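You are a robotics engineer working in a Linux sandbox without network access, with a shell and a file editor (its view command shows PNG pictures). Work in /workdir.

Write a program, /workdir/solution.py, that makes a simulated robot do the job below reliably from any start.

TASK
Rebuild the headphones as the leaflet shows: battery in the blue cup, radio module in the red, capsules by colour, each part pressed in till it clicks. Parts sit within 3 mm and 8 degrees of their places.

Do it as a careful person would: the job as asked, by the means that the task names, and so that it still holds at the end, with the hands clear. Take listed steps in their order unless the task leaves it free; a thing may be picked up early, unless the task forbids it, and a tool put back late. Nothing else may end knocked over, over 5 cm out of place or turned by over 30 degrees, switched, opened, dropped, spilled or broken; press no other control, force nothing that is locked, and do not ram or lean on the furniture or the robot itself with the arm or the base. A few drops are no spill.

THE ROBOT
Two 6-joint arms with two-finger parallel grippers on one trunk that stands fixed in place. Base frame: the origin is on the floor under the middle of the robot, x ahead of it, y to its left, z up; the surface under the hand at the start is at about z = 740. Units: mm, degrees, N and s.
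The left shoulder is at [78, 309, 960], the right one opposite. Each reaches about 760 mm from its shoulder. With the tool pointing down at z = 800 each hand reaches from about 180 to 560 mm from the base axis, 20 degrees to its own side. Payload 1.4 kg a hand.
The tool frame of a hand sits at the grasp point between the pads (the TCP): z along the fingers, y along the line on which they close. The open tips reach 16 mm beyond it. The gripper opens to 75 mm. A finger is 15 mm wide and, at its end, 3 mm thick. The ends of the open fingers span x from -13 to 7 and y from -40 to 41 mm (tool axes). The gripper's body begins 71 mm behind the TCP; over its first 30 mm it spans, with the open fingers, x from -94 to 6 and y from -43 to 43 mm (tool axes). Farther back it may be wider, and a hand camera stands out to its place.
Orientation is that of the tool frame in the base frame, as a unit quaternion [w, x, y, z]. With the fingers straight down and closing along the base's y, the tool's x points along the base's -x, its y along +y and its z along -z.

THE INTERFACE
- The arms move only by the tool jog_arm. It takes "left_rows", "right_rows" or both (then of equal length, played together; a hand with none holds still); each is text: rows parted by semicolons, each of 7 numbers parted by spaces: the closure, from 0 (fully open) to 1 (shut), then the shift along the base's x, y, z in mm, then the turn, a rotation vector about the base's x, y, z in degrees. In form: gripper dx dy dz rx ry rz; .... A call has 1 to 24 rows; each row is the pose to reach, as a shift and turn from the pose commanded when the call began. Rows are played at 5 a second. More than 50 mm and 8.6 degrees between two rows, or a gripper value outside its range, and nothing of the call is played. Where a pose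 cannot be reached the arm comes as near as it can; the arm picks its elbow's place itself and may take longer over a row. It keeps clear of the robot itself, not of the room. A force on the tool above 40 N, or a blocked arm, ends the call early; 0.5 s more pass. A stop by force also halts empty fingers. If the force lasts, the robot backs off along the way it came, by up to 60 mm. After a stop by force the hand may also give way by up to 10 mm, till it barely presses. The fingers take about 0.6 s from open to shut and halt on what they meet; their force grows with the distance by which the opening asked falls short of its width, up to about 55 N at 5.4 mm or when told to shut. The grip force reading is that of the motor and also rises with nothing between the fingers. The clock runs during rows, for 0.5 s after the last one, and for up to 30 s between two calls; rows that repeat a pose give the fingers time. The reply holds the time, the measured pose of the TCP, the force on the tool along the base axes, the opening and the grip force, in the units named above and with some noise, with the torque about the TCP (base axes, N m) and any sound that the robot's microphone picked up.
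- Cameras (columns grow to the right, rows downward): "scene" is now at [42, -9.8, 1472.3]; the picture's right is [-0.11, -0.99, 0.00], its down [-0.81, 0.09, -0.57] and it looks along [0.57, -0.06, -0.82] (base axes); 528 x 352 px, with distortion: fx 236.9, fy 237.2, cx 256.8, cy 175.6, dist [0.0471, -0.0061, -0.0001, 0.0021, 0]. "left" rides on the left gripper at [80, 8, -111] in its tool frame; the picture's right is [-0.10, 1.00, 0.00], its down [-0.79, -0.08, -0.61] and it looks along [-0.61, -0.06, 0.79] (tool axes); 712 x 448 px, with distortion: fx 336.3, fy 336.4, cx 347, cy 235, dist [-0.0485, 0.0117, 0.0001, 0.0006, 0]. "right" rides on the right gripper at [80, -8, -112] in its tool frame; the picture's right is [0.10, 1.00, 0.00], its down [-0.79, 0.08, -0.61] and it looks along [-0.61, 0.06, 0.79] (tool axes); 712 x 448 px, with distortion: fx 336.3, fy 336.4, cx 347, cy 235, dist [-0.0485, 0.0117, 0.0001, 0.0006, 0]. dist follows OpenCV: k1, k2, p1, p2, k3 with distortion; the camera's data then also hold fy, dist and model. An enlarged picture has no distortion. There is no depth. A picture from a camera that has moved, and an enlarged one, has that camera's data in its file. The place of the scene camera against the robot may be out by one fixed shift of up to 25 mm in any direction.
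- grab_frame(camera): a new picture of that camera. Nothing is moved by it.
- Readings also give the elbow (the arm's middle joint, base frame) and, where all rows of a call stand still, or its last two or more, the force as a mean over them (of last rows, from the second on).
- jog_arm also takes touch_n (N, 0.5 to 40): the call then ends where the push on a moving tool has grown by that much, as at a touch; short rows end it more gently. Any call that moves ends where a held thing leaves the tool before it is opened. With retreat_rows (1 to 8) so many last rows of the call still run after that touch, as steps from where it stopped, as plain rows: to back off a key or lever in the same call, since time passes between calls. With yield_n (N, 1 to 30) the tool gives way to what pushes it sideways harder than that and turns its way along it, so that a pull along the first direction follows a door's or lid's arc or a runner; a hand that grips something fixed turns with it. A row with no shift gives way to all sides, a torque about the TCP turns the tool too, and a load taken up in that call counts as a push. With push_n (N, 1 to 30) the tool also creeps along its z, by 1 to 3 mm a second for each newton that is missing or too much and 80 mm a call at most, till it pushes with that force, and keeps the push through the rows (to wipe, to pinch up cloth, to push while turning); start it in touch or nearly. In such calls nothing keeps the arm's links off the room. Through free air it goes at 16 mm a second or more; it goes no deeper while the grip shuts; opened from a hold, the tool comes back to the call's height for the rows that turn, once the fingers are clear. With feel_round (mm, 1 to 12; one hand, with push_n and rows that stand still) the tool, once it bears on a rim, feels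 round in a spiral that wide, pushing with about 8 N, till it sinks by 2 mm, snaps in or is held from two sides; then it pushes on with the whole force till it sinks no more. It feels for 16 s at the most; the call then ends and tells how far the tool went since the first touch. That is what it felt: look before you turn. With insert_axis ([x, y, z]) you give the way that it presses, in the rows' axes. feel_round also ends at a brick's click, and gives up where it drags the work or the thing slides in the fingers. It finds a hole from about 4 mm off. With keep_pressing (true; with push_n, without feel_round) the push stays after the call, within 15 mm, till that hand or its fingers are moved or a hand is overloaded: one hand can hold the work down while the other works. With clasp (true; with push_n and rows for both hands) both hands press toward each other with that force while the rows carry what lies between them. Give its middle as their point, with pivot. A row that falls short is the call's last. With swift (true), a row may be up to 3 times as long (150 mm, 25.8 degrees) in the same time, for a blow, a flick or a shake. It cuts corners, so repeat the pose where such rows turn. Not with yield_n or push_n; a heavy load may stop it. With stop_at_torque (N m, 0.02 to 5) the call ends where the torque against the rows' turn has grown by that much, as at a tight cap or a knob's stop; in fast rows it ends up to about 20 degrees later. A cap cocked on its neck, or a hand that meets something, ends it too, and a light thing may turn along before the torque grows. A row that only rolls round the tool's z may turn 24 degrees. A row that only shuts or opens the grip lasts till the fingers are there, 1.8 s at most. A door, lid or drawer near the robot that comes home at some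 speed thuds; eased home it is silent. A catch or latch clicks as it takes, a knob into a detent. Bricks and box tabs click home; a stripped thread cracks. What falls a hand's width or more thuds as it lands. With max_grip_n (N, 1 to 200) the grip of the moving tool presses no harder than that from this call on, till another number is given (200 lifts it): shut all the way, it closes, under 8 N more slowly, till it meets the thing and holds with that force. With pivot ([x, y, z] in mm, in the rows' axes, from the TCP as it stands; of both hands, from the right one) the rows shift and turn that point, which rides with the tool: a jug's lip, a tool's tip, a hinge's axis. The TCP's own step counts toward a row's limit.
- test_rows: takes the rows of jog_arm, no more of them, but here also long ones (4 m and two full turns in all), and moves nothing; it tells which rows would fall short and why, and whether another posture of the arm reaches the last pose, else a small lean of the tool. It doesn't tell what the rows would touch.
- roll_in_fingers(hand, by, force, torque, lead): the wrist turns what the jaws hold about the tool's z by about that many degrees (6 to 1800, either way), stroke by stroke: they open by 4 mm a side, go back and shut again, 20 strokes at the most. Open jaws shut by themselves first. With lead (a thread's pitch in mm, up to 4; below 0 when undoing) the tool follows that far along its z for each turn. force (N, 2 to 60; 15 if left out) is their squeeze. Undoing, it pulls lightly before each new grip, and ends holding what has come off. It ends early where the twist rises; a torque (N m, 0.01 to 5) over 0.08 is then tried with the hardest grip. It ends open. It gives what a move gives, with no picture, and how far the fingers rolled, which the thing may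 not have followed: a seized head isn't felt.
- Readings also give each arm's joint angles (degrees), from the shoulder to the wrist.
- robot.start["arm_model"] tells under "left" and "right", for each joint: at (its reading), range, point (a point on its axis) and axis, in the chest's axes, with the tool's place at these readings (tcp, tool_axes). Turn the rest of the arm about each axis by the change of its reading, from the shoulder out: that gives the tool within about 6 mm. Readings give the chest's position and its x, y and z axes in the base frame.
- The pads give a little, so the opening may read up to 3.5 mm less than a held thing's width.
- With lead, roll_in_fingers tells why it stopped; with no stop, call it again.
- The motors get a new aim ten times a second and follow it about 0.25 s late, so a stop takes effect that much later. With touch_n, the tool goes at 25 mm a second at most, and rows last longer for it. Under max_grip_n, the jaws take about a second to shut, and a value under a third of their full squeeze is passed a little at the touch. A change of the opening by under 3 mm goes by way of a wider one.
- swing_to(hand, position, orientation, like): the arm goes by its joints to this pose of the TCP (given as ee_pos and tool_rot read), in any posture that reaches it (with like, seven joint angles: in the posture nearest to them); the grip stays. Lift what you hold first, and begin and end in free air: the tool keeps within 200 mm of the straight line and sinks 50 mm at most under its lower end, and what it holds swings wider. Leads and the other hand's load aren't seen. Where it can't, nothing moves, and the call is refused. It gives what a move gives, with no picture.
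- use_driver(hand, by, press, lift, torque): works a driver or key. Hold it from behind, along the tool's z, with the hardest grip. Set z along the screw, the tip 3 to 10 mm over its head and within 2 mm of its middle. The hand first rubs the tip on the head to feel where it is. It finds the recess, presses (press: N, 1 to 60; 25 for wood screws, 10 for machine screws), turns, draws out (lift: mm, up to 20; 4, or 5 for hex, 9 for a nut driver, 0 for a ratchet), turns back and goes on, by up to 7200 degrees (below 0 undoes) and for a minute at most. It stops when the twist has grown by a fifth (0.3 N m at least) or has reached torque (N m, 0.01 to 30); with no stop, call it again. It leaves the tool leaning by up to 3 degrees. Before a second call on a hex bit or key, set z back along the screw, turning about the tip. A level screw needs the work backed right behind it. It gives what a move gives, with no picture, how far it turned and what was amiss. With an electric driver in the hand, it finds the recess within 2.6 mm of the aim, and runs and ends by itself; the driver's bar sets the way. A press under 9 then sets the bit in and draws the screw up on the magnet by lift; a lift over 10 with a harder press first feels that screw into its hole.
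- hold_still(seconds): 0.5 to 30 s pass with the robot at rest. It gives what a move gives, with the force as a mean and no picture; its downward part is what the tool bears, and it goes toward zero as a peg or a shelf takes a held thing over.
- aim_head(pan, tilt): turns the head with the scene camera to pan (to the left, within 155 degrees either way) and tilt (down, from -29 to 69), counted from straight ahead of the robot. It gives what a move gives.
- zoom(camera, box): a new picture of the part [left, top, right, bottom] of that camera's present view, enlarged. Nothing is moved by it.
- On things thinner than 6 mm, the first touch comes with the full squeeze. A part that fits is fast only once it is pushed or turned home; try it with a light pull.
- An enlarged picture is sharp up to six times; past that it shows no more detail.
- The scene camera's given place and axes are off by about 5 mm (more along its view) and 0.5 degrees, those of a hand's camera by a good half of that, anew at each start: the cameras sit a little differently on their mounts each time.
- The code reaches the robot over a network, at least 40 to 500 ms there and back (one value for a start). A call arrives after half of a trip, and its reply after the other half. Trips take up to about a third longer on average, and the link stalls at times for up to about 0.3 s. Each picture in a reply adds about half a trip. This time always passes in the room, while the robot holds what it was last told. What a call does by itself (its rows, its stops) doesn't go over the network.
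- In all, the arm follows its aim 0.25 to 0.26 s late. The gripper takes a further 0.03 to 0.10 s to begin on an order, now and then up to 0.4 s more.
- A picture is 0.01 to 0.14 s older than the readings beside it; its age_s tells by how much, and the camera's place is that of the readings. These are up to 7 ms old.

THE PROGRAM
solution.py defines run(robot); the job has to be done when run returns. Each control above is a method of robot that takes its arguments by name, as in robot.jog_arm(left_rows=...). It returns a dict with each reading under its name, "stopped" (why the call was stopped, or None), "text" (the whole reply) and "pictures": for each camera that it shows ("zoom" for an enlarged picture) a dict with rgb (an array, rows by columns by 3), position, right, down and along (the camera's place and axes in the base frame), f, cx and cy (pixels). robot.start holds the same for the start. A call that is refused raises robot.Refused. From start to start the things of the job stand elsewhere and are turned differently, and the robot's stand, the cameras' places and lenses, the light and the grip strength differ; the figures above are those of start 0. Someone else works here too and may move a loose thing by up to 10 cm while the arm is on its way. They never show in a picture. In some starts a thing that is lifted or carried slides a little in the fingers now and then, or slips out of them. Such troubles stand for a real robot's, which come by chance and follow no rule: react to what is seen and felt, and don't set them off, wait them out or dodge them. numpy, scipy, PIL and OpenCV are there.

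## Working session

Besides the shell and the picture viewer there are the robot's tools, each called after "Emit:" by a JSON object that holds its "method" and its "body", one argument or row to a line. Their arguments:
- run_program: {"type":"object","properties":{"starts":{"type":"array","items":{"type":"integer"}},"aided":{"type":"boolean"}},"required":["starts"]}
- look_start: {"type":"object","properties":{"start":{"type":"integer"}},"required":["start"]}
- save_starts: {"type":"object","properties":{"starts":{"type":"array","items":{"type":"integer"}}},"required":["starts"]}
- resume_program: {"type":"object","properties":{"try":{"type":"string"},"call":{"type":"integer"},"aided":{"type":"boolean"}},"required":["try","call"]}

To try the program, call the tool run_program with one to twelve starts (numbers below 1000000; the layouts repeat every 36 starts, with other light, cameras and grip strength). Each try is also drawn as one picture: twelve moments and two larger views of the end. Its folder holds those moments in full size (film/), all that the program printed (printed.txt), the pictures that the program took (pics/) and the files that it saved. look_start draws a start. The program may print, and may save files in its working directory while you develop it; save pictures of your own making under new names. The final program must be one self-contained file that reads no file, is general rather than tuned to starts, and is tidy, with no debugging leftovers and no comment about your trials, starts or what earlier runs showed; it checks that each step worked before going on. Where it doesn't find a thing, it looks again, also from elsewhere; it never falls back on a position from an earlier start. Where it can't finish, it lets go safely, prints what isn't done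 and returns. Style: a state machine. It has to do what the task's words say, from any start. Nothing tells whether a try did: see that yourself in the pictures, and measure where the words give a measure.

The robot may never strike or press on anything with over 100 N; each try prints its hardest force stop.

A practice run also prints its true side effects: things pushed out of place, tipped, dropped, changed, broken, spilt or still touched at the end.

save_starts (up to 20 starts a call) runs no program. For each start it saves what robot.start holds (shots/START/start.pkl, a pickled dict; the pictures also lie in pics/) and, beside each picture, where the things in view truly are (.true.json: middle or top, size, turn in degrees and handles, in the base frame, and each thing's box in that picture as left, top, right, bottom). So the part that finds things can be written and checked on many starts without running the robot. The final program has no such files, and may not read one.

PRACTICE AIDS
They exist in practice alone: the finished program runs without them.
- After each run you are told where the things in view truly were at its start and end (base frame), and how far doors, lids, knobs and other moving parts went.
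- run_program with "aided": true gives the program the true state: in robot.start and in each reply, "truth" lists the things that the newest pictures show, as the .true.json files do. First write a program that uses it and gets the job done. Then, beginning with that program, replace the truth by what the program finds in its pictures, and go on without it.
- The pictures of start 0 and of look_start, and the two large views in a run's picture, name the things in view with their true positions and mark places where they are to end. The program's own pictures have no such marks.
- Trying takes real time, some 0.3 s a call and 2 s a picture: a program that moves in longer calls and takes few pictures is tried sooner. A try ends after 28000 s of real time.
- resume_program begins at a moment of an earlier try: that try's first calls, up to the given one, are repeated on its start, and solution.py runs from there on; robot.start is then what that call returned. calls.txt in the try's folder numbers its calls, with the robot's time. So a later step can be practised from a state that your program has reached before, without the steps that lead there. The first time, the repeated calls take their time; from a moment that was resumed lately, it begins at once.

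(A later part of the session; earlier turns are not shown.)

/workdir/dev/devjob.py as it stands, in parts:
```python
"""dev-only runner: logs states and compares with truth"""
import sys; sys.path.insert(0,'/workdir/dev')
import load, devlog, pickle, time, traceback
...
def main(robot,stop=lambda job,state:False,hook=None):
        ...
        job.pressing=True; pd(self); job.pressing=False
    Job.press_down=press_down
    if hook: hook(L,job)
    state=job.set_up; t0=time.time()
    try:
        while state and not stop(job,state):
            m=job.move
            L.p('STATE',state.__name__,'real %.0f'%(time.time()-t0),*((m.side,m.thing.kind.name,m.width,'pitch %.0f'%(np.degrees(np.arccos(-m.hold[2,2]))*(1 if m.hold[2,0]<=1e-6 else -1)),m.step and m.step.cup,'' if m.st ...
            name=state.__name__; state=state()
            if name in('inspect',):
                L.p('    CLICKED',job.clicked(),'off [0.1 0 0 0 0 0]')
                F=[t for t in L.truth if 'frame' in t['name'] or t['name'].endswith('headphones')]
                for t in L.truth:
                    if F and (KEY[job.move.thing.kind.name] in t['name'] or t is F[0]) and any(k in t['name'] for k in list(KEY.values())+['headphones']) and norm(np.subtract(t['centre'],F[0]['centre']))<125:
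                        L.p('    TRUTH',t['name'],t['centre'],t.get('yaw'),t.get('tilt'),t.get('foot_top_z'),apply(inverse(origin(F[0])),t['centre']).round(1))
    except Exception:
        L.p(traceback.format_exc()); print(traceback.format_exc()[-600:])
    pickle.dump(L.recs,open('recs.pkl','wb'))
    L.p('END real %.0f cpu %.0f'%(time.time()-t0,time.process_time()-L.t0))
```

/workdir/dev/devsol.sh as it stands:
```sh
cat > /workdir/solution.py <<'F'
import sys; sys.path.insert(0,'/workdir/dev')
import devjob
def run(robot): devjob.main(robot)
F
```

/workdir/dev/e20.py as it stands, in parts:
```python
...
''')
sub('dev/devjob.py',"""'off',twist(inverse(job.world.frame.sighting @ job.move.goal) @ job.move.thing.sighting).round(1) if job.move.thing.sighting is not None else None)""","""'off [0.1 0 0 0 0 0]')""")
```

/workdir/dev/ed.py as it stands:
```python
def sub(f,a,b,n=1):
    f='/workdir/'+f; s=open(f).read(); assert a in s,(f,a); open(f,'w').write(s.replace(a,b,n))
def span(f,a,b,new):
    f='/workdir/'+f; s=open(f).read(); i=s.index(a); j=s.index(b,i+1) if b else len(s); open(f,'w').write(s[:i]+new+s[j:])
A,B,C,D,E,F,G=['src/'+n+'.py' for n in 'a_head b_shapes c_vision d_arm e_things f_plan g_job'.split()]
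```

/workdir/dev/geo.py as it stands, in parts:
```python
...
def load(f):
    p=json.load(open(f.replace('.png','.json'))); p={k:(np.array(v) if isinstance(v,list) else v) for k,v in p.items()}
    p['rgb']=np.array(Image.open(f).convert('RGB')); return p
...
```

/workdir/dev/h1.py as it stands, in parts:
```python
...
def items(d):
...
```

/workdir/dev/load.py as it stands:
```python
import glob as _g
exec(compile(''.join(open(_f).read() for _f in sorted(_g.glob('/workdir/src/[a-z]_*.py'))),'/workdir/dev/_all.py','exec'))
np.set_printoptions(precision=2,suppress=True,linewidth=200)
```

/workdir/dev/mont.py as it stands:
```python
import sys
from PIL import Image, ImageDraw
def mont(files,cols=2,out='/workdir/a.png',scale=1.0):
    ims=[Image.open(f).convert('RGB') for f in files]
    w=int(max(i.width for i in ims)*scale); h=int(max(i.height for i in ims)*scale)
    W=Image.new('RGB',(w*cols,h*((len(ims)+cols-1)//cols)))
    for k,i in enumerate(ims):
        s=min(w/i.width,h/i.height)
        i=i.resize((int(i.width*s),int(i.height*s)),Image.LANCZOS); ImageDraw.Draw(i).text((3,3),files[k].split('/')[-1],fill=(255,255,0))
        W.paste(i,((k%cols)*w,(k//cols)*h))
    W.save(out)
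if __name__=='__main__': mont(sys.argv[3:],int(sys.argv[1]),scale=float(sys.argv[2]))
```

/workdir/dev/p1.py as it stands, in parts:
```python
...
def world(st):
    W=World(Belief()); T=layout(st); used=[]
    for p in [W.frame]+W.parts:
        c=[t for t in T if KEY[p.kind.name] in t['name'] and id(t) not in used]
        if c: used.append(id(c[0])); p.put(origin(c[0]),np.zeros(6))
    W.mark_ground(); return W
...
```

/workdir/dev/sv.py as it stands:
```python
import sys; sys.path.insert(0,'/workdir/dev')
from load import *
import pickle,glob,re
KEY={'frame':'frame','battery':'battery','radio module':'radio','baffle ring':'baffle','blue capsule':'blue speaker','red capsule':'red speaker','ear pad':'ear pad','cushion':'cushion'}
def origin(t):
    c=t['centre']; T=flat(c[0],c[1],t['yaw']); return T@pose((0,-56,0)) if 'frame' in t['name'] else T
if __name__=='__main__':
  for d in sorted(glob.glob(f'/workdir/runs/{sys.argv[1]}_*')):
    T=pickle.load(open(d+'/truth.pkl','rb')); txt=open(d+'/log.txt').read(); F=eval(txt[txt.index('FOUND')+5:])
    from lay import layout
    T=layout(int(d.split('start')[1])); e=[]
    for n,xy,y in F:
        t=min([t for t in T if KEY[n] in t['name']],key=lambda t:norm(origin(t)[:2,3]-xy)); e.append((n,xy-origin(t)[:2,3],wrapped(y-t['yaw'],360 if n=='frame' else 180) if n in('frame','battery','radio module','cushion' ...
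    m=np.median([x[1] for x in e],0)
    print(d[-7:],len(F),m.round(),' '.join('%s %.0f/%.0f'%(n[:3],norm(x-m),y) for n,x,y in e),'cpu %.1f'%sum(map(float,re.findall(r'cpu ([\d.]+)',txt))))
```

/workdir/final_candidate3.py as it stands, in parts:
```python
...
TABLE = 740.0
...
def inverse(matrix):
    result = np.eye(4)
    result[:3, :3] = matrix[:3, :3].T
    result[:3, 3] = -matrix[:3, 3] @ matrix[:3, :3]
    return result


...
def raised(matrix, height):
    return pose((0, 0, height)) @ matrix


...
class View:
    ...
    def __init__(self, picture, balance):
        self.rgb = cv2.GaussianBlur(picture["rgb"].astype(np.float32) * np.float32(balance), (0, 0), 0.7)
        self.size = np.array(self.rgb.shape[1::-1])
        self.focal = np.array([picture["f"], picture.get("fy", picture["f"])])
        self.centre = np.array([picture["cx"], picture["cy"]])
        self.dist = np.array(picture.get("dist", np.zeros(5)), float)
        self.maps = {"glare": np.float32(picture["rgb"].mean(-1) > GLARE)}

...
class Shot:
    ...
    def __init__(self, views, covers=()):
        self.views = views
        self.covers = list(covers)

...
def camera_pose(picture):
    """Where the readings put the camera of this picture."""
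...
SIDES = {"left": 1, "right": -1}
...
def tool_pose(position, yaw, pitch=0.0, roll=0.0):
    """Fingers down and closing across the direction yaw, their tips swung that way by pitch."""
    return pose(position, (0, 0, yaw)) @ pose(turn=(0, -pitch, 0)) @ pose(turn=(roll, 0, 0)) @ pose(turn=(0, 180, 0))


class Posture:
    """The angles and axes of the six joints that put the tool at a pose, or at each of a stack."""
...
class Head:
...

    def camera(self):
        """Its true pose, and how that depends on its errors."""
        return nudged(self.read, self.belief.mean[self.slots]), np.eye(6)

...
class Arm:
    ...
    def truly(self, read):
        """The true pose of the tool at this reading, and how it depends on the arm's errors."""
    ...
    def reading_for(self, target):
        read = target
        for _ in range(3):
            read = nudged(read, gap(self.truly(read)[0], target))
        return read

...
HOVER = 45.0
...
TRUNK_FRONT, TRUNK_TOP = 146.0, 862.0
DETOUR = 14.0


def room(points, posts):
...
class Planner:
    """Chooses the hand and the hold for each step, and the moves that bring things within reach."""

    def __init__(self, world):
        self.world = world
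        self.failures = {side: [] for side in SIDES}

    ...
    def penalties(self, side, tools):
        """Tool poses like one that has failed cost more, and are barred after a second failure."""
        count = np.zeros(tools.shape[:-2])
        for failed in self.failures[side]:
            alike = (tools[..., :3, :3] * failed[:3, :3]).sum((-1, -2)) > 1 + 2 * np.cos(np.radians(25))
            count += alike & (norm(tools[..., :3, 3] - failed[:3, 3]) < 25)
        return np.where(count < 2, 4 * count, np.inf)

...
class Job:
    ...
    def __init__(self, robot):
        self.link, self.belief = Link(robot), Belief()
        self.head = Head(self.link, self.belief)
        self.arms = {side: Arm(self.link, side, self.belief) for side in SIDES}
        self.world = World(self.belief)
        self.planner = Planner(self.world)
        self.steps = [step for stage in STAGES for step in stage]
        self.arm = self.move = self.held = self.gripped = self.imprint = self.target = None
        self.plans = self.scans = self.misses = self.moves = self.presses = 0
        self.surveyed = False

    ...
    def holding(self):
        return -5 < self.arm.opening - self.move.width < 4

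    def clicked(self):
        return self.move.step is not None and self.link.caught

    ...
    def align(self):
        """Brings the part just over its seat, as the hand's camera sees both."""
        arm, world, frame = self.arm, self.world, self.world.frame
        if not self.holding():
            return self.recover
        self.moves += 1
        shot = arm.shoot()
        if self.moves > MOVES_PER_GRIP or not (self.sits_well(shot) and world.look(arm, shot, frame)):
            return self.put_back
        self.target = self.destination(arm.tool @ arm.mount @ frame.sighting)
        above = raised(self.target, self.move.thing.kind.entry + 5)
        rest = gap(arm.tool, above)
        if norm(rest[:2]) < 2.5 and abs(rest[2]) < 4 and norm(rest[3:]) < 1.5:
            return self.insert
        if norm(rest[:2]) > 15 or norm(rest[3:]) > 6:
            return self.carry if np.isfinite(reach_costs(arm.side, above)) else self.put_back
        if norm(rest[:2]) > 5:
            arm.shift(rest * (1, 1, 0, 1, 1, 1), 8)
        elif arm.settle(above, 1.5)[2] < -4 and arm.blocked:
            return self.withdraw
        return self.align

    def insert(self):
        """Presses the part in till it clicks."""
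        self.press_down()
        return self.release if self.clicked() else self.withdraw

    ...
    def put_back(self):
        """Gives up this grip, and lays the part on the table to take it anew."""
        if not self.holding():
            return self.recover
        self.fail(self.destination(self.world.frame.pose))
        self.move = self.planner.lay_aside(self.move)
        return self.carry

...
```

View /workdir/runs/044_start205/film.png

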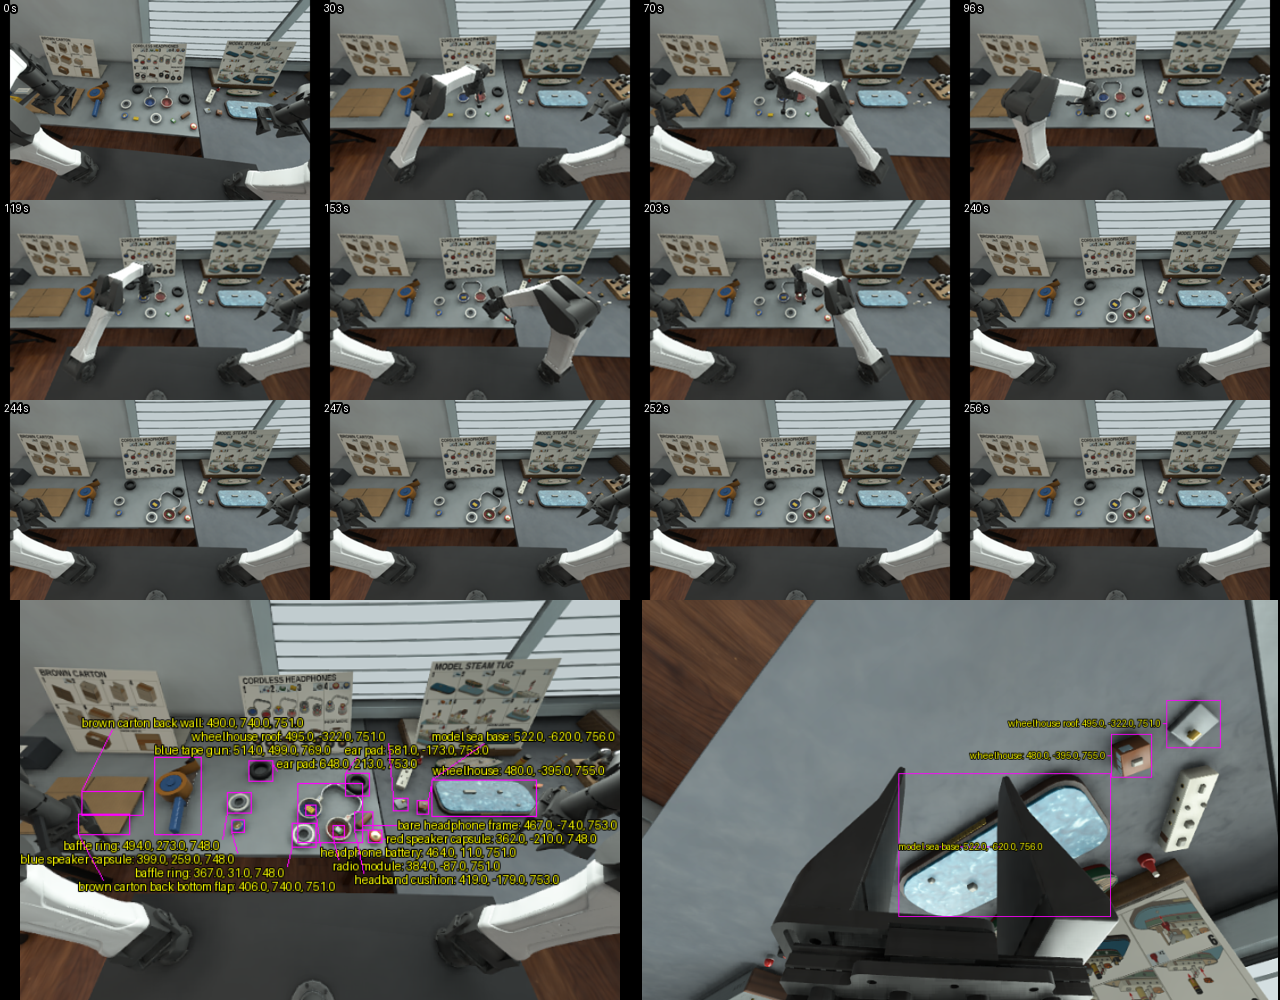

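```bash
cd /workdir; P=runs/044_start205/pics; python3 dev/mont.py 3 0.6 $P/137_right.png $P/141_right.png $P/144_right.png $P/148_right.png $P/151_right.png $P/154_right.png $P/157_right.png $P/161_right.png $P/167_right.png; python3 - <<'F'
import json,sys; sys.path.insert(0,'dev')
from load import *
m=None
for n in '106 123 137 141 144 148 151 154 157 161 167 182'.split():
    j=json.load(open(f'runs/044_start205/pics/{n}_right.json')); C=camera_pose(j)
    M=np.eye(4); M[:3,:3]=Rotation.from_matrix(np.array([[0.10,1,0],[-0.79,0.08,-0.61],[-0.61,0.06,0.79]]).T).as_matrix(); M[:3,3]=(80,-8,-112)
    T=C@inverse(M); p=Posture('right',T)
    print(n,T[:3,3].round(1),p.angles.round(1),round(float(p.span)),j.get('age_s'))
print(list(j))
F
```

```text
106 [388.5 -91.5 766.4] [ 31.6  33.2 114.1  13.    6.7  18.9] 331 0.047
123 [398.6 -87.1 798.5] [ 31.3  29.1 112.   17.    7.   18.9] 338 0.05
137 [391.3 -86.6 775.3] [ 35.2  41.3  95.6  42.6 -19.7 -72. ] 390 0.053
141 [530.2 -34.3 801.8] [ 30.8  73.2  28.5  65.3 -10.6 -24.7] 512 0.03
144 [532.9 -36.6 793.5] [ 30.3  78.7  19.3  70.  -10.2 -24.7] 516 0.054
148 [539.8 -32.1 811. ] [ 30.3  76.9  19.1  69.3 -10.1 -24.7] 516 0.055
151 [533.8 -35.1 805. ] [ 30.4  72.1  30.1  63.9 -10.1 -24.7] 511 0.025
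154 [536.  -33.4 775.5] [ 30.4  78.3  24.2  64.6 -10.  -24.7] 514 0.04
157 [536.6 -32.6 773. ] [ 30.4  78.2  25.   63.7 -10.  -24.8] 514 0.051
161 [541.2 -29.6 782.2] [ 30.5  79.5  20.3  65.9 -10.1 -24.8] 515 0.041
167 [557.  -19.3 811.2] [ 30.6  77.3  18.8  64.3 -10.3 -24.7] 516 0.038
182 [393.8 -85.9 817.3] [ 34.8  34.8  95.9  45.9 -19.1 -71.7] 389 0.042
['position', 'right', 'down', 'along', 'f', 'cx', 'cy', 'fy', 'dist', 'model', 'age_s']
```

View /workdir/a.png

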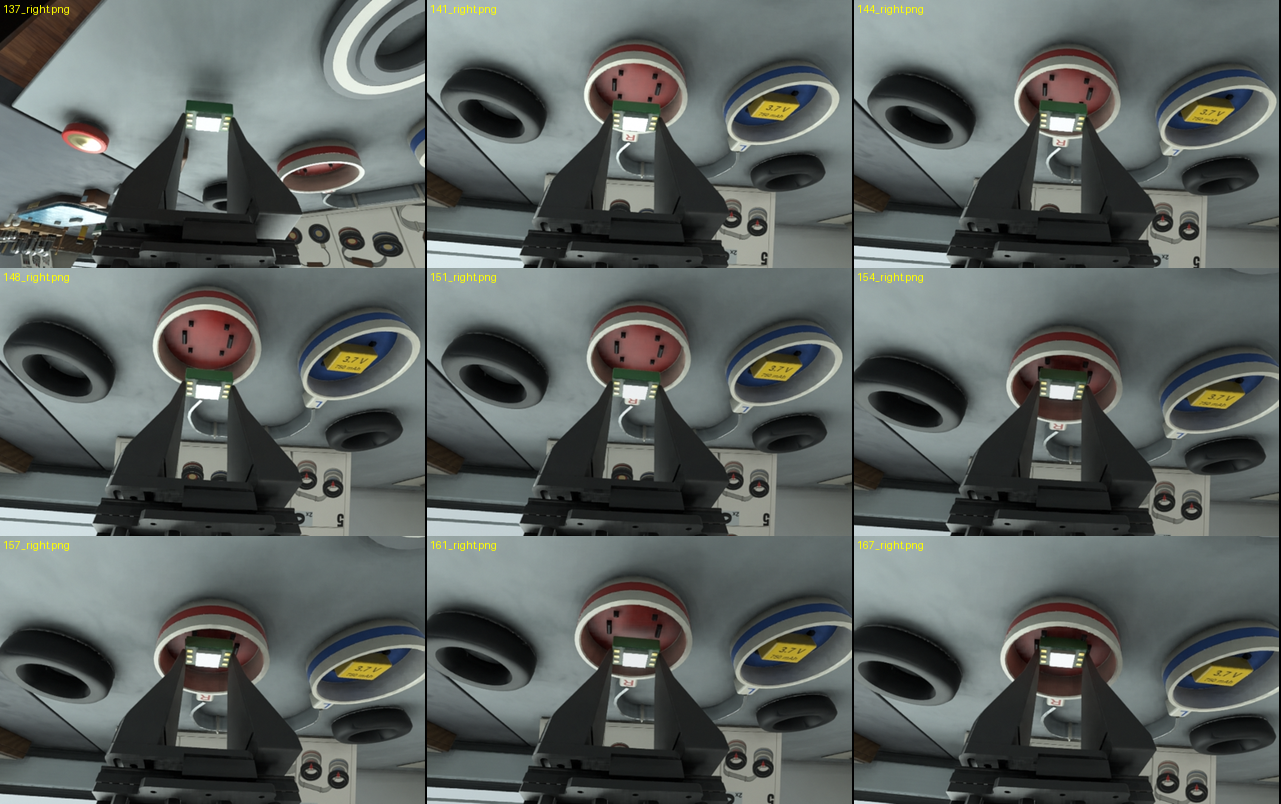

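```bash
cd /workdir; python3 - <<'F'
import json,sys,glob,os; sys.path.insert(0,'dev')
from load import *
Ms={}
for s,g in (('right',1),('left',-1)):
    M=np.eye(4); M[:3,:3]=Rotation.from_matrix(np.array([[0.10*g,1,0],[-0.79,0.08*g,-0.61],[-0.61,0.06*g,0.79]]).T).as_matrix(); M[:3,3]=(80,-8*g,-112); Ms[s]=M
for d in sorted(glob.glob('runs/03[0-7]_*')+glob.glob('runs/04[04]_*')):
    out={}
    for f in sorted(glob.glob(d+'/pics/*_left.json')+glob.glob(d+'/pics/*_right.json')):
        s=f.split('_')[-1][:-5]; T=camera_pose(json.load(open(f)))@inverse(Ms[s]); out.setdefault(s,[]).append(float(Posture(s,T).span))
    if out and max(max(v) for v in out.values())>507: print(d[5:],{s:(round(max(v)),sum(x>509 for x in v)) for s,v in out.items()},len(open(d+'/calls.txt').readlines()), 'NOT DONE' if 'Not done' in open(d+'/printed.txt').read() else '')
print(len(glob.glob('runs/03[0-7]_*')+glob.glob('runs/04[04]_*')))
F
```

```text
030_start41 {'left': (511, 4), 'right': (484, 0)} 488 
030_start46 {'left': (509, 0), 'right': (496, 0)} 386 
030_start47 {'left': (500, 0), 'right': (515, 3)} 459 
030_start52 {'left': (513, 4), 'right': (497, 0)} 413 
030_start57 {'left': (514, 2), 'right': (473, 0)} 160 NOT DONE
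030_start59 {'left': (462, 0), 'right': (510, 1)} 381 
031_start47 {'right': (514, 3)} 394 
032_start80 {'left': (486, 0), 'right': (508, 0)} 430 
032_start83 {'left': (483, 0), 'right': (508, 0)} 391 
032_start90 {'left': (507, 0), 'right': (503, 0)} 462 
035_start25 {'left': (479, 0), 'right': (515, 12)} 611 
035_start29 {'left': (502, 0), 'right': (516, 1)} 537 
036_start2 {'left': (502, 0), 'right': (507, 0)} 437 
036_start24 {'left': (488, 0), 'right': (508, 0)} 498 
037_start61 {'left': (477, 0), 'right': (516, 16)} 534 
037_start64 {'left': (509, 0), 'right': (490, 0)} 411 
040_start5015 {'left': (489, 0), 'right': (508, 0)} 855 NOT DONE
040_start61 {'left': (479, 0), 'right': (516, 1)} 703 NOT DONE
044_start205 {'left': (476, 0), 'right': (516, 8)} 248 NOT DONE
044_start209 {'left': (499, 0), 'right': (509, 0)} 419 
93
```

```bash
cd /workdir; cat > /tmp/e.py <<'F'
import sys; sys.path.insert(0,'/workdir/dev')
from ed import *
sub(D,'''    def camera(self):
        tool, gradient = self.truly(self.read)''','''    def overreach(self):
        """How much more the arm's errors make it stretch, far out over the table."""
        sign = SIDES[self.side]
        far = tool_pose((540, 100 * sign, TABLE + 60), -22 * sign, 15)
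        return Posture(self.side, self.reading_for(far)).span - Posture(self.side, far).span

    def camera(self):
        tool, gradient = self.truly(self.read)''')
sub(F,'''DETOUR = 14.0
''','''DETOUR = 14.0
LONGEST_SPAN = 509.0
''')
sub(F,'''    def __init__(self, world):
        self.world = world
''','''    def __init__(self, world, arms):
        self.world, self.arms = world, arms
''')
sub(F,'''        """Tool poses like one that has failed cost more, and are barred after a second failure."""
''','''        """Tool poses like a failed one cost more. A second failure bars them, and so does a straight elbow."""
''')
sub(F,'''        return np.where(count < 2, 4 * count, np.inf)''','''        span = Posture(side, raised(tools, HOVER)).span + self.arms[side].overreach()
        return np.where((count < 2) & (span < LONGEST_SPAN), 4 * count, np.inf)''')
sub(G,'Planner(self.world)','Planner(self.world, self.arms)')
sub(G,'''        arm, world, frame = self.arm, self.world, self.world.frame
        if not self.holding():
            return self.recover
''','''        arm, world, frame = self.arm, self.world, self.world.frame
        if self.clicked():
            return self.release
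        if not self.holding():
            return self.recover
''')
sub(G,'''        """Gives up this grip, and lays the part on the table to take it anew."""
''','''        """Gives up this grip, and lays the part on the table to take it anew."""
        if self.clicked():
            return self.release
''')
sub('dev/devjob.py',"            name=state.__name__; state=state()\n","            name=state.__name__; state=state()\n            if name in('calibrate','finish'): L.p('    NOTE overreach',*['%.0f'%a.overreach() for a in job.arms.values()])\n")
F
python3 /tmp/e.py; awk 'length>120' src/*.py; grep -n "Planner(" dev/*.py | cut -c1-120; bash dev/devsol.sh
```

```text
dev/p1.py:13:    W=W or world(st); P=Planner(W); steps=[s for g in STAGES for s in g]; o=[]; t0=time.time(); rs=np.rando
```

Emit:
{"method": "run_program", "body": {
  "starts": [205,61,25,47,52,57,41,29],
  "aided": true
}}

```text
start 205: the program ran to its end; ended at 588 s after 401 calls; force stops 0; side effects: none; picture: runs/045_start205/film.png
truly, at the start (base frame, mm): bare headphone frame middle [584.0, 36.0, 753.0], turned -87.0 degrees; headphone battery middle [385.0, 177.0, 746.0], turned 88.0 degrees; radio module middle [393.0, -79.0, 746.0], turned -130.0 degrees; baffle ring middle [494.0, 273.0, 748.0], turned -106.0 degrees; blue speaker capsule middle [399.0, 259.0, 748.0], turned -180.0 degrees; ear pad middle [648.0, 213.0, 753.0], turned -96.0 degrees; baffle ring middle [399.0, 40.0, 748.0], turned -63.0 degrees; red speaker capsule middle [362.0, -210.0, 748.0], turned 177.0 degrees; ear pad middle [582.0, -166.0, 753.0], turned 168.0 degrees; headband cushion middle [438.0, -162.0, 753.0], turned -51.0 degrees; wheelhouse middle [480.0, -395.0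, 755.0], turned -105.0 degrees; wheelhouse roof middle [495.0, -322.0, 751.0], turned -70.0 degrees; model sea base middle [522.0, -620.0, 756.0], turned -90.0 degrees; blue tape gun middle [514.0, 499.0, 769.0], turned 10.0 degrees; brown carton right bottom flap middle [410.0, 710.0, 744.0], turned to -0.0 degrees (shut 90.0, open 0.0); brown carton back bottom flap middle [406.0, 740.0, 751.0], turned to 0.0 degrees (shut 90.0, open 0.0)
truly, at the end (base frame, mm): bare headphone frame middle [475.0, -15.0, 753.0], turned 176.0 degrees; baffle ring middle [543.0, 36.0, 769.0], turned 66.0 degrees; blue speaker capsule middle [543.0, 36.0, 778.0], turned 18.0 degrees; ear pad middle [543.0, 36.0, 788.0], turned 121.0 degrees; baffle ring middle [417.0, 46.0, 769.0], turned 118.0 degrees; red speaker capsule middle [417.0, 46.0, 778.0], turned 36.0 degrees; ear pad middle [417.0, 46.0, 788.0], turned 89.0 degrees; headband cushion middle [469.0, -103.0, 756.0], turned 176.0 degrees; wheelhouse middle [480.0, -395.0, 755.0], turned -105.0 degrees; brown carton back bottom flap middle [406.0, 740.0, 751.0], turned to 0.0 degrees (shut 90.0, open 0.0); blue tape gun middle [514.0, 499.0, 769.0], turned 10.0 degrees; model sea base middle [522.0, -620.0, 756.0], turned -90.0 degrees; wheelhouse roof middle [495.0, -322.0, 751.0], turned -70.0 degrees; brown carton back wall middle [490.0, 740.0, 751.0], turned to 178.0 degrees (shut 90.0, open 0.0); brown carton back top flap middle [574.0, 740.0, 751.0], turned to 0.0 degrees (shut 90.0, open 0.0); deckhouse middle [625.0, -365.0, 755.0], turned -28.0 degrees
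truly, parts that move: brown carton right bottom flap turns from 90 (shut) to 0 (open) degrees: -0 at the start, -0 to -0 on the way, -0 at the end; brown carton back bottom flap turns from 90 (shut) to 0 (open) degrees: 0 at the start, 0 to 0 on the way, 0 at the end; brown carton right wall turns from 90 (shut) to 0 (open) degrees: 2 at the start, 2 to 2 on the way, 2 at the end; brown carton back wall turns from 90 (shut) to 0 (open) degrees: 178 at the start, 178 to 178 on the way, 178 at the end; brown carton back top flap turns from 90 (shut) to 0 (open) degrees: 0 at the start, 0 to 0 on the way, 0 at the end
The headphones are rebuilt.

start 61: the program ran to its end; ended at 804 s after 512 calls; force stops 0; side effects: none; picture: runs/045_start61/film.png
truly, at the start (base frame, mm): bare headphone frame middle [584.0, 36.0, 753.0], turned -87.0 degrees; headphone battery middle [384.0, 178.0, 746.0], turned 88.0 degrees; radio module middle [393.0, -79.0, 746.0], turned -130.0 degrees; baffle ring middle [494.0, 273.0, 748.0], turned -106.0 degrees; blue speaker capsule middle [399.0, 259.0, 748.0], turned -180.0 degrees; ear pad middle [648.0, 213.0, 753.0], turned -96.0 degrees; baffle ring middle [399.0, 40.0, 748.0], turned -63.0 degrees; red speaker capsule middle [362.0, -210.0, 748.0], turned 177.0 degrees; ear pad middle [582.0, -166.0, 753.0], turned 168.0 degrees; headband cushion middle [438.0, -162.0, 753.0], turned -51.0 degrees; wheelhouse middle [480.0, -395.0, 755.0], turned -105.0 degrees; wheelhouse roof middle [495.0, -322.0, 751.0], turned -70.0 degrees; model sea base middle [522.0, -620.0, 756.0], turned -90.0 degrees; blue tape gun middle [514.0, 499.0, 769.0], turned 10.0 degrees; deckhouse middle [625.0, -365.0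, 755.0], turned -28.0 degrees
truly, at the end (base frame, mm): bare headphone frame middle [527.0, -15.0, 753.0], turned 174.0 degrees; baffle ring middle [596.0, 33.0, 769.0], turned 47.0 degrees; blue speaker capsule middle [596.0, 33.0, 778.0], turned -89.0 degrees; ear pad middle [596.0, 33.0, 788.0], turned 123.0 degrees; baffle ring middle [471.0, 47.0, 769.0], turned 119.0 degrees; red speaker capsule middle [471.0, 47.0, 778.0], turned 149.0 degrees; ear pad middle [471.0, 47.0, 788.0], turned 48.0 degrees; headband cushion middle [518.0, -103.0, 756.0], turned 174.0 degrees; brown carton right bottom flap middle [410.0, 710.0, 744.0], turned to -0.0 degrees (shut 90.0, open 0.0); wheelhouse middle [480.0, -395.0, 755.0], turned -105.0 degrees; brown carton back bottom flap middle [406.0, 740.0, 751.0], turned to 0.0 degrees (shut 90.0, open 0.0); blue tape gun middle [514.0, 499.0, 769.0], turned 10.0 degrees; model sea base middle [522.0, -620.0, 756.0], turned -90.0 degrees; brown carton right wall middle [490.0, 710.0, 744.0], turned to 2.0 degrees (shut 90.0, open 0.0); wheelhouse roof middle [495.0, -322.0, 751.0], turned -70.0 degrees; brown carton back wall middle [490.0, 740.0, 751.0], turned to 178.0 degrees (shut 90.0, open 0.0)
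truly, parts that move: brown carton back wall turns from 90 (shut) to 0 (open) degrees: 178 at the start, 178 to 178 on the way, 178 at the end; brown carton right top flap turns from 90 (shut) to 0 (open) degrees: -0 at the start, -0 to -0 on the way, -0 at the end; brown carton back bottom flap turns from 90 (shut) to 0 (open) degrees: 0 at the start, 0 to 0 on the way, 0 at the end; brown carton right wall turns from 90 (shut) to 0 (open) degrees: 2 at the start, 2 to 2 on the way, 2 at the end; brown carton right bottom flap turns from 90 (shut) to 0 (open) degrees: -0 at the start, -0 to -0 on the way, -0 at the end
The ear pad has left the fingers and is looked for.
The headphones are rebuilt.

start 25: the program ran to its end; ended at 620 s after 405 calls; force stops 0; side effects: none; picture: runs/045_start25/film.png
truly, at the start (base frame, mm): bare headphone frame middle [584.0, 36.0, 753.0], turned -87.0 degrees; headphone battery middle [385.0, 177.0, 746.0], turned 88.0 degrees; radio module middle [393.0, -79.0, 746.0], turned -130.0 degrees; baffle ring middle [494.0, 273.0, 748.0], turned -106.0 degrees; blue speaker capsule middle [399.0, 259.0, 748.0], turned -180.0 degrees; ear pad middle [648.0, 213.0, 753.0], turned -96.0 degrees; baffle ring middle [399.0, 40.0, 748.0], turned -63.0 degrees; red speaker capsule middle [362.0, -210.0, 748.0], turned 177.0 degrees; ear pad middle [582.0, -166.0, 753.0], turned 168.0 degrees; headband cushion middle [438.0, -162.0, 753.0], turned -51.0 degrees; wheelhouse middle [480.0, -395.0, 755.0], turned -105.0 degrees; wheelhouse roof middle [495.0, -322.0, 751.0], turned -70.0 degrees; model sea base middle [522.0, -620.0, 756.0], turned -90.0 degrees; deckhouse middle [625.0, -365.0, 755.0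], turned -28.0 degrees
truly, at the end (base frame, mm): bare headphone frame middle [470.0, 137.0, 753.0], turned 153.0 degrees; baffle ring middle [552.0, 158.0, 769.0], turned 44.0 degrees; blue speaker capsule middle [552.0, 158.0, 778.0], turned -6.0 degrees; ear pad middle [552.0, 158.0, 788.0], turned 159.0 degrees; baffle ring middle [439.0, 215.0, 769.0], turned 95.0 degrees; red speaker capsule middle [439.0, 215.0, 778.0], turned 86.0 degrees; ear pad middle [439.0, 215.0, 788.0], turned 65.0 degrees; headband cushion middle [430.0, 58.0, 756.0], turned 153.0 degrees; wheelhouse middle [480.0, -395.0, 755.0], turned -105.0 degrees; brown carton right bottom flap middle [410.0, 710.0, 744.0], turned to -0.0 degrees (shut 90.0, open 0.0); brown carton back bottom flap middle [406.0, 740.0, 751.0], turned to 0.0 degrees (shut 90.0, open 0.0); blue tape gun middle [514.0, 499.0, 769.0], turned 10.0 degrees; model sea base middle [522.0, -620.0, 756.0], turned -90.0 degrees; brown carton right wall middle [490.0, 710.0, 744.0], turned to 2.0 degrees (shut 90.0, open 0.0); wheelhouse roof middle [495.0, -322.0, 751.0], turned -70.0 degrees; brown carton back wall middle [490.0, 740.0, 751.0], turned to 178.0 degrees (shut 90.0, open 0.0)
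truly, parts that move: brown carton right bottom flap turns from 90 (shut) to 0 (open) degrees: -0 at the start, -0 to -0 on the way, -0 at the end; brown carton back bottom flap turns from 90 (shut) to 0 (open) degrees: 0 at the start, 0 to 0 on the way, 0 at the end; brown carton right wall turns from 90 (shut) to 0 (open) degrees: 2 at the start, 2 to 2 on the way, 2 at the end; brown carton back wall turns from 90 (shut) to 0 (open) degrees: 178 at the start, 178 to 178 on the way, 178 at the end; brown carton back top flap turns from 90 (shut) to 0 (open) degrees: 0 at the start, 0 to 0 on the way, 0 at the end
The headphones are rebuilt.

start 47: the program ran to its end; ended at 615 s after 425 calls; force stops 0; side effects: none; picture: runs/045_start47/film.png
truly, at the start (base frame, mm): bare headphone frame middle [564.0, -96.0, 753.0], turned -92.0 degrees; headphone battery middle [363.0, 34.0, 746.0], turned -9.0 degrees; radio module middle [356.0, -221.0, 746.0], turned -160.0 degrees; baffle ring middle [480.0, 169.0, 748.0], turned -76.0 degrees; blue speaker capsule middle [359.0, 176.0, 748.0], turned 0.0 degrees; ear pad middle [620.0, 115.0, 753.0], turned -94.0 degrees; baffle ring middle [510.0, -279.0, 748.0], turned -96.0 degrees; red speaker capsule middle [365.0, -310.0, 748.0], turned -168.0 degrees; ear pad middle [638.0, -291.0, 753.0], turned -8.0 degrees; headband cushion middle [398.0, -72.0, 753.0], turned 4.0 degrees; wheelhouse roof middle [495.0, -472.0, 751.0], turned -70.0 degrees; wheelhouse middle [480.0, -545.0, 755.0], turned -105.0 degrees; deckhouse middle [625.0, -515.0, 755.0], turned -28.0 degrees
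truly, at the end (base frame, mm): bare headphone frame middle [495.0, 58.0, 753.0], turned -12.0 degrees; baffle ring middle [422.0, 16.0, 769.0], turned -65.0 degrees; blue speaker capsule middle [422.0, 16.0, 778.0], turned 88.0 degrees; ear pad middle [422.0, 16.0, 788.0], turned -50.0 degrees; baffle ring middle [546.0, -9.0, 769.0], turned -29.0 degrees; red speaker capsule middle [546.0, -9.0, 778.0], turned -100.0 degrees; ear pad middle [546.0, -9.0, 788.0], turned 73.0 degrees; headband cushion middle [513.0, 145.0, 756.0], turned -12.0 degrees; brown carton back bottom flap middle [406.0, 590.0, 751.0], turned to 0.0 degrees (shut 90.0, open 0.0); wheelhouse middle [480.0, -545.0, 755.0], turned -105.0 degrees; brown carton back wall middle [490.0, 590.0, 751.0], turned to 178.0 degrees (shut 90.0, open 0.0); wheelhouse roof middle [495.0, -472.0, 751.0], turned -70.0 degrees; brown carton front bottom flap middle [406.0, 730.0, 742.0], turned to 0.0 degrees (shut 90.0, open 0.0); brown carton left bottom flap middle [410.0, 760.0, 748.0], turned to 0.0 degrees (shut 90.0, open 0.0); blue tape gun middle [514.0, 349.0, 769.0], turned 10.0 degrees; brown carton back top flap middle [574.0, 590.0, 751.0], turned to 0.0 degrees (shut 90.0, open 0.0)
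truly, parts that move: brown carton back bottom flap turns from 90 (shut) to 0 (open) degrees: 0 at the start, 0 to 0 on the way, 0 at the end; brown carton right wall turns from 90 (shut) to 0 (open) degrees: 2 at the start, 2 to 2 on the way, 2 at the end; brown carton back wall turns from 90 (shut) to 0 (open) degrees: 178 at the start, 178 to 178 on the way, 178 at the end; brown carton front bottom flap turns from 90 (shut) to 0 (open) degrees: 0 at the start, 0 to 0 on the way, 0 at the end; brown carton left bottom flap turns from 90 (shut) to 0 (open) degrees: 0 at the start, 0 to 0 on the way, 0 at the end; brown carton back top flap turns from 90 (shut) to 0 (open) degrees: 0 at the start, 0 to 0 on the way, 0 at the end; brown carton right bottom flap turns from 90 (shut) to 0 (open) degrees: -0 at the start, -0 to -0 on the way, -0 at the end; brown carton right top flap turns from 90 (shut) to 0 (open) degrees: -0 at the start, -0 to -0 on the way, -0 at the end
The headphones are rebuilt.

start 52: the program ran to its end; ended at 598 s after 395 calls; force stops 0; side effects: none; picture: runs/045_start52/film.png
truly, at the start (base frame, mm): bare headphone frame middle [560.0, 85.0, 753.0], turned 164.0 degrees; headphone battery middle [354.0, 130.0, 746.0], turned 15.0 degrees; radio module middle [379.0, -34.0, 746.0], turned 28.0 degrees; baffle ring middle [494.0, 293.0, 748.0], turned 70.0 degrees; blue speaker capsule middle [361.0, 289.0, 748.0], turned 39.0 degrees; ear pad middle [625.0, 316.0, 753.0], turned -2.0 degrees; baffle ring middle [481.0, -126.0, 748.0], turned -36.0 degrees; red speaker capsule middle [312.0, -88.0, 748.0], turned 30.0 degrees; ear pad middle [620.0, -127.0, 753.0], turned -57.0 degrees; headband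 cushion middle [349.0, 69.0, 753.0], turned 173.0 degrees; wheelhouse roof middle [495.0, -322.0, 751.0], turned -70.0 degrees; wheelhouse middle [480.0, -395.0, 755.0], turned -105.0 degrees; deckhouse middle [625.0, -365.0, 755.0], turned -28.0 degrees
truly, at the end (base frame, mm): bare headphone frame middle [562.0, 83.0, 753.0], turned 163.0 degrees; baffle ring middle [519.0, 155.0, 769.0], turned -11.0 degrees; blue speaker capsule middle [639.0, 117.0, 778.0], turned 82.0 degrees; ear pad middle [639.0, 117.0, 788.0], turned -20.0 degrees; baffle ring middle [639.0, 117.0, 769.0], turned -13.0 degrees; red speaker capsule middle [519.0, 155.0, 778.0], turned 74.0 degrees; ear pad middle [519.0, 155.0, 788.0], turned -96.0 degrees; headband cushion middle [535.0, -2.0, 756.0], turned 163.0 degrees; wheelhouse middle [480.0, -395.0, 755.0], turned -105.0 degrees; brown carton back bottom flap middle [406.0, 740.0, 751.0], turned to 0.0 degrees (shut 90.0, open 0.0); blue tape gun middle [514.0, 499.0, 769.0], turned 10.0 degrees; model sea base middle [522.0, -620.0, 756.0], turned -90.0 degrees; wheelhouse roof middle [495.0, -322.0, 751.0], turned -70.0 degrees; brown carton back wall middle [490.0, 740.0, 751.0], turned to 178.0 degrees (shut 90.0, open 0.0); brown carton back top flap middle [574.0, 740.0, 751.0], turned to 0.0 degrees (shut 90.0, open 0.0)
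truly, parts that move: brown carton back bottom flap turns from 90 (shut) to 0 (open) degrees: 0 at the start, 0 to 0 on the way, 0 at the end; brown carton back wall turns from 90 (shut) to 0 (open) degrees: 178 at the start, 178 to 178 on the way, 178 at the end; brown carton right top flap turns from 90 (shut) to 0 (open) degrees: -0 at the start, -0 to -0 on the way, -0 at the end; brown carton right bottom flap turns from 90 (shut) to 0 (open) degrees: -0 at the start, -0 to -0 on the way, -0 at the end; brown carton right wall turns from 90 (shut) to 0 (open) degrees: 2 at the start, 2 to 2 on the way, 2 at the end; brown carton back top flap turns from 90 (shut) to 0 (open) degrees: 0 at the start, 0 to 0 on the way, 0 at the end; brown carton front bottom flap turns from 90 (shut) to 0 (open) degrees: 0 at the start, 0 to 0 on the way, 0 at the end
The headphones are rebuilt.

start 57: the program ran to its end; ended at 527 s after 373 calls; force stops 0; side effects: none; picture: runs/045_start57/film.png
truly, at the start (base frame, mm): bare headphone frame middle [577.0, -79.0, 753.0], turned -88.0 degrees; headphone battery middle [565.0, 64.0, 746.0], turned -151.0 degrees; radio module middle [456.0, -283.0, 746.0], turned -152.0 degrees; baffle ring middle [473.0, 104.0, 748.0], turned -9.0 degrees; blue speaker capsule middle [357.0, 79.0, 748.0], turned -121.0 degrees; ear pad middle [611.0, 161.0, 753.0], turned -33.0 degrees; baffle ring middle [359.0, -50.0, 748.0], turned 150.0 degrees; red speaker capsule middle [347.0, -265.0, 748.0], turned -45.0 degrees; ear pad middle [558.0, -265.0, 753.0], turned 175.0 degrees; headband cushion middle [335.0, -179.0, 753.0], turned -98.0 degrees; brown carton right bottom flap middle [410.0, 560.0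, 744.0], turned to -0.0 degrees (shut 90.0, open 0.0); brown carton back bottom flap middle [406.0, 590.0, 751.0], turned to 0.0 degrees (shut 90.0, open 0.0); blue tape gun middle [514.0, 349.0, 769.0], turned 10.0 degrees; brown carton right wall middle [490.0, 560.0, 744.0], turned to 2.0 degrees (shut 90.0, open 0.0); brown carton back wall middle [490.0, 590.0, 751.0], turned to 178.0 degrees (shut 90.0, open 0.0); wheelhouse roof middle [495.0, -472.0, 751.0], turned -70.0 degrees
truly, at the end (base frame, mm): bare headphone frame middle [466.0, -122.0, 753.0], turned 177.0 degrees; baffle ring middle [531.0, -69.0, 769.0], turned -115.0 degrees; blue speaker capsule middle [531.0, -69.0, 778.0], turned 79.0 degrees; ear pad middle [531.0, -69.0, 788.0], turned -145.0 degrees; baffle ring middle [405.0, -64.0, 769.0], turned 52.0 degrees; red speaker capsule middle [405.0, -64.0, 778.0], turned -1.0 degrees; ear pad middle [405.0, -64.0, 788.0], turned 89.0 degrees; headband cushion middle [462.0, -211.0, 756.0], turned 177.0 degrees; brown carton back bottom flap middle [406.0, 590.0, 751.0], turned to 0.0 degrees (shut 90.0, open 0.0); wheelhouse middle [480.0, -545.0, 755.0], turned -105.0 degrees; wheelhouse roof middle [495.0, -472.0, 751.0], turned -70.0 degrees; brown carton back wall middle [490.0, 590.0, 751.0], turned to 178.0 degrees (shut 90.0, open 0.0); brown carton front bottom flap middle [406.0, 730.0, 742.0], turned to 0.0 degrees (shut 90.0, open 0.0); brown carton left bottom flap middle [410.0, 760.0, 748.0], turned to 0.0 degrees (shut 90.0, open 0.0); blue tape gun middle [514.0, 349.0, 769.0], turned 10.0 degrees; brown carton back top flap middle [574.0, 590.0, 751.0], turned to 0.0 degrees (shut 90.0, open 0.0)
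truly, parts that move: brown carton right bottom flap turns from 90 (shut) to 0 (open) degrees: -0 at the start, -0 to -0 on the way, -0 at the end; brown carton back bottom flap turns from 90 (shut) to 0 (open) degrees: 0 at the start, 0 to 0 on the way, 0 at the end; brown carton right wall turns from 90 (shut) to 0 (open) degrees: 2 at the start, 2 to 2 on the way, 2 at the end; brown carton back wall turns from 90 (shut) to 0 (open) degrees: 178 at the start, 178 to 178 on the way, 178 at the end; brown carton front bottom flap turns from 90 (shut) to 0 (open) degrees: 0 at the start, 0 to 0 on the way, 0 at the end; brown carton left bottom flap turns from 90 (shut) to 0 (open) degrees: 0 at the start, 0 to 0 on the way, 0 at the end; brown carton back top flap turns from 90 (shut) to 0 (open) degrees: 0 at the start, 0 to 0 on the way, 0 at the end
The headphones are rebuilt.

start 41: the program ran to its end; ended at 646 s after 405 calls; force stops 0; side effects: none; picture: runs/045_start41/film.png
truly, at the start (base frame, mm): bare headphone frame middle [478.0, 28.0, 753.0], turned -83.0 degrees; headphone battery middle [234.0, 188.0, 746.0], turned -86.0 degrees; radio module middle [285.0, -23.0, 746.0], turned 115.0 degrees; baffle ring middle [403.0, 270.0, 748.0], turned -106.0 degrees; blue speaker capsule middle [293.0, 266.0, 748.0], turned 142.0 degrees; ear pad middle [534.0, 272.0, 753.0], turned -93.0 degrees; baffle ring middle [358.0, -190.0, 748.0], turned 118.0 degrees; red speaker capsule middle [251.0, -189.0, 748.0], turned 78.0 degrees; ear pad middle [482.0, -187.0, 753.0], turned -5.0 degrees; headband cushion middle [274.0, 61.0, 753.0], turned 178.0 degrees; wheelhouse roof middle [395.0, -322.0, 751.0], turned -70.0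 degrees; blue tape gun middle [414.0, 499.0, 769.0], turned 10.0 degrees; wheelhouse middle [380.0, -395.0, 755.0], turned -105.0 degrees; deckhouse middle [525.0, -365.0, 755.0], turned -28.0 degrees; brown carton right bottom flap middle [310.0, 710.0, 744.0], turned to -0.0 degrees (shut 90.0, open 0.0); brown carton back bottom flap middle [306.0, 740.0, 751.0], turned to 0.0 degrees (shut 90.0, open 0.0)
truly, at the end (base frame, mm): bare headphone frame middle [480.0, 28.0, 753.0], turned -82.0 degrees; baffle ring middle [416.0, 83.0, 769.0], turned -32.0 degrees; blue speaker capsule middle [416.0, 83.0, 778.0], turned 171.0 degrees; ear pad middle [416.0, 83.0, 788.0], turned -132.0 degrees; baffle ring middle [433.0, -42.0, 769.0], turned 156.0 degrees; red speaker capsule middle [433.0, -42.0, 778.0], turned 111.0 degrees; ear pad middle [433.0, -42.0, 788.0], turned -26.0 degrees; headband cushion middle [567.0, 40.0, 756.0], turned -82.0 degrees; blue tape gun middle [414.0, 499.0, 769.0], turned 10.0 degrees; wheelhouse middle [380.0, -395.0, 755.0], turned -105.0 degrees; model sea base middle [422.0, -620.0, 756.0], turned -90.0 degrees; brown carton right bottom flap middle [310.0, 710.0, 744.0], turned to -0.0 degrees (shut 90.0, open 0.0); brown carton back bottom flap middle [306.0, 740.0, 751.0], turned to 0.0 degrees (shut 90.0, open 0.0); brown carton right wall middle [390.0, 710.0, 744.0], turned to 2.0 degrees (shut 90.0, open 0.0); wheelhouse roof middle [395.0, -322.0, 751.0], turned -70.0 degrees; brown carton back wall middle [390.0, 740.0, 751.0], turned to 178.0 degrees (shut 90.0, open 0.0)
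truly, parts that move: brown carton right bottom flap turns from 90 (shut) to 0 (open) degrees: -0 at the start, -0 to -0 on the way, -0 at the end; brown carton back bottom flap turns from 90 (shut) to 0 (open) degrees: 0 at the start, 0 to 0 on the way, 0 at the end; brown carton right wall turns from 90 (shut) to 0 (open) degrees: 2 at the start, 2 to 2 on the way, 2 at the end; brown carton back wall turns from 90 (shut) to 0 (open) degrees: 178 at the start, 178 to 178 on the way, 178 at the end; brown carton back top flap turns from 90 (shut) to 0 (open) degrees: 0 at the start, 0 to 0 on the way, 0 at the end
The headphones are rebuilt.

start 29: the program ran to its end; ended at 571 s after 405 calls; force stops 0; side effects: none; picture: runs/045_start29/film.png
truly, at the start (base frame, mm): bare headphone frame middle [602.0, 35.0, 753.0], turned -69.0 degrees; headphone battery middle [436.0, -36.0, 746.0], turned -118.0 degrees; radio module middle [450.0, -240.0, 746.0], turned 175.0 degrees; baffle ring middle [521.0, 283.0, 748.0], turned -79.0 degrees; blue speaker capsule middle [410.0, 215.0, 748.0], turned 136.0 degrees; ear pad middle [660.0, 291.0, 753.0], turned 91.0 degrees; baffle ring middle [545.0, -210.0, 748.0], turned 117.0 degrees; red speaker capsule middle [414.0, -189.0, 748.0], turned -85.0 degrees; ear pad middle [690.0, -209.0, 753.0], turned 59.0 degrees; headband cushion middle [376.0, -39.0, 753.0], turned 114.0 degrees; wheelhouse roof middle [545.0, -372.0, 751.0], turned -70.0 degrees; wheelhouse middle [530.0, -445.0, 755.0], turned -105.0 degrees; deckhouse middle [675.0, -415.0, 755.0], turned -28.0 degrees
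truly, at the end (base frame, mm): bare headphone frame middle [501.0, 129.0, 753.0], turned -168.0 degrees; baffle ring middle [550.0, 197.0, 769.0], turned -164.0 degrees; blue speaker capsule middle [550.0, 197.0, 778.0], turned -6.0 degrees; ear pad middle [550.0, 197.0, 788.0], turned -82.0 degrees; baffle ring middle [427.0, 170.0, 769.0], turned 9.0 degrees; red speaker capsule middle [427.0, 170.0, 778.0], turned -136.0 degrees; ear pad middle [427.0, 170.0, 788.0], turned -26.0 degrees; headband cushion middle [520.0, 43.0, 756.0], turned -167.0 degrees; brown carton back bottom flap middle [456.0, 690.0, 751.0], turned to 0.0 degrees (shut 90.0, open 0.0); wheelhouse middle [530.0, -445.0, 755.0], turned -105.0 degrees; wheelhouse roof middle [545.0, -372.0, 751.0], turned -70.0 degrees; brown carton back wall middle [540.0, 690.0, 751.0], turned to 178.0 degrees (shut 90.0, open 0.0); blue tape gun middle [564.0, 449.0, 769.0], turned 10.0 degrees; model sea base middle [572.0, -670.0, 756.0], turned -90.0 degrees; brown carton left bottom flap middle [460.0, 860.0, 748.0], turned to 0.0 degrees (shut 90.0, open 0.0); brown carton back top flap middle [624.0, 690.0, 751.0], turned to 0.0 degrees (shut 90.0, open 0.0)
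truly, parts that move: brown carton back bottom flap turns from 90 (shut) to 0 (open) degrees: 0 at the start, 0 to 0 on the way, 0 at the end; brown carton right wall turns from 90 (shut) to 0 (open) degrees: 2 at the start, 2 to 2 on the way, 2 at the end; brown carton back wall turns from 90 (shut) to 0 (open) degrees: 178 at the start, 178 to 178 on the way, 178 at the end; brown carton right bottom flap turns from 90 (shut) to 0 (open) degrees: -0 at the start, -0 to -0 on the way, -0 at the end; brown carton left bottom flap turns from 90 (shut) to 0 (open) degrees: 0 at the start, 0 to 0 on the way, 0 at the end; brown carton back top flap turns from 90 (shut) to 0 (open) degrees: 0 at the start, 0 to 0 on the way, 0 at the end
The headphones are rebuilt.
```

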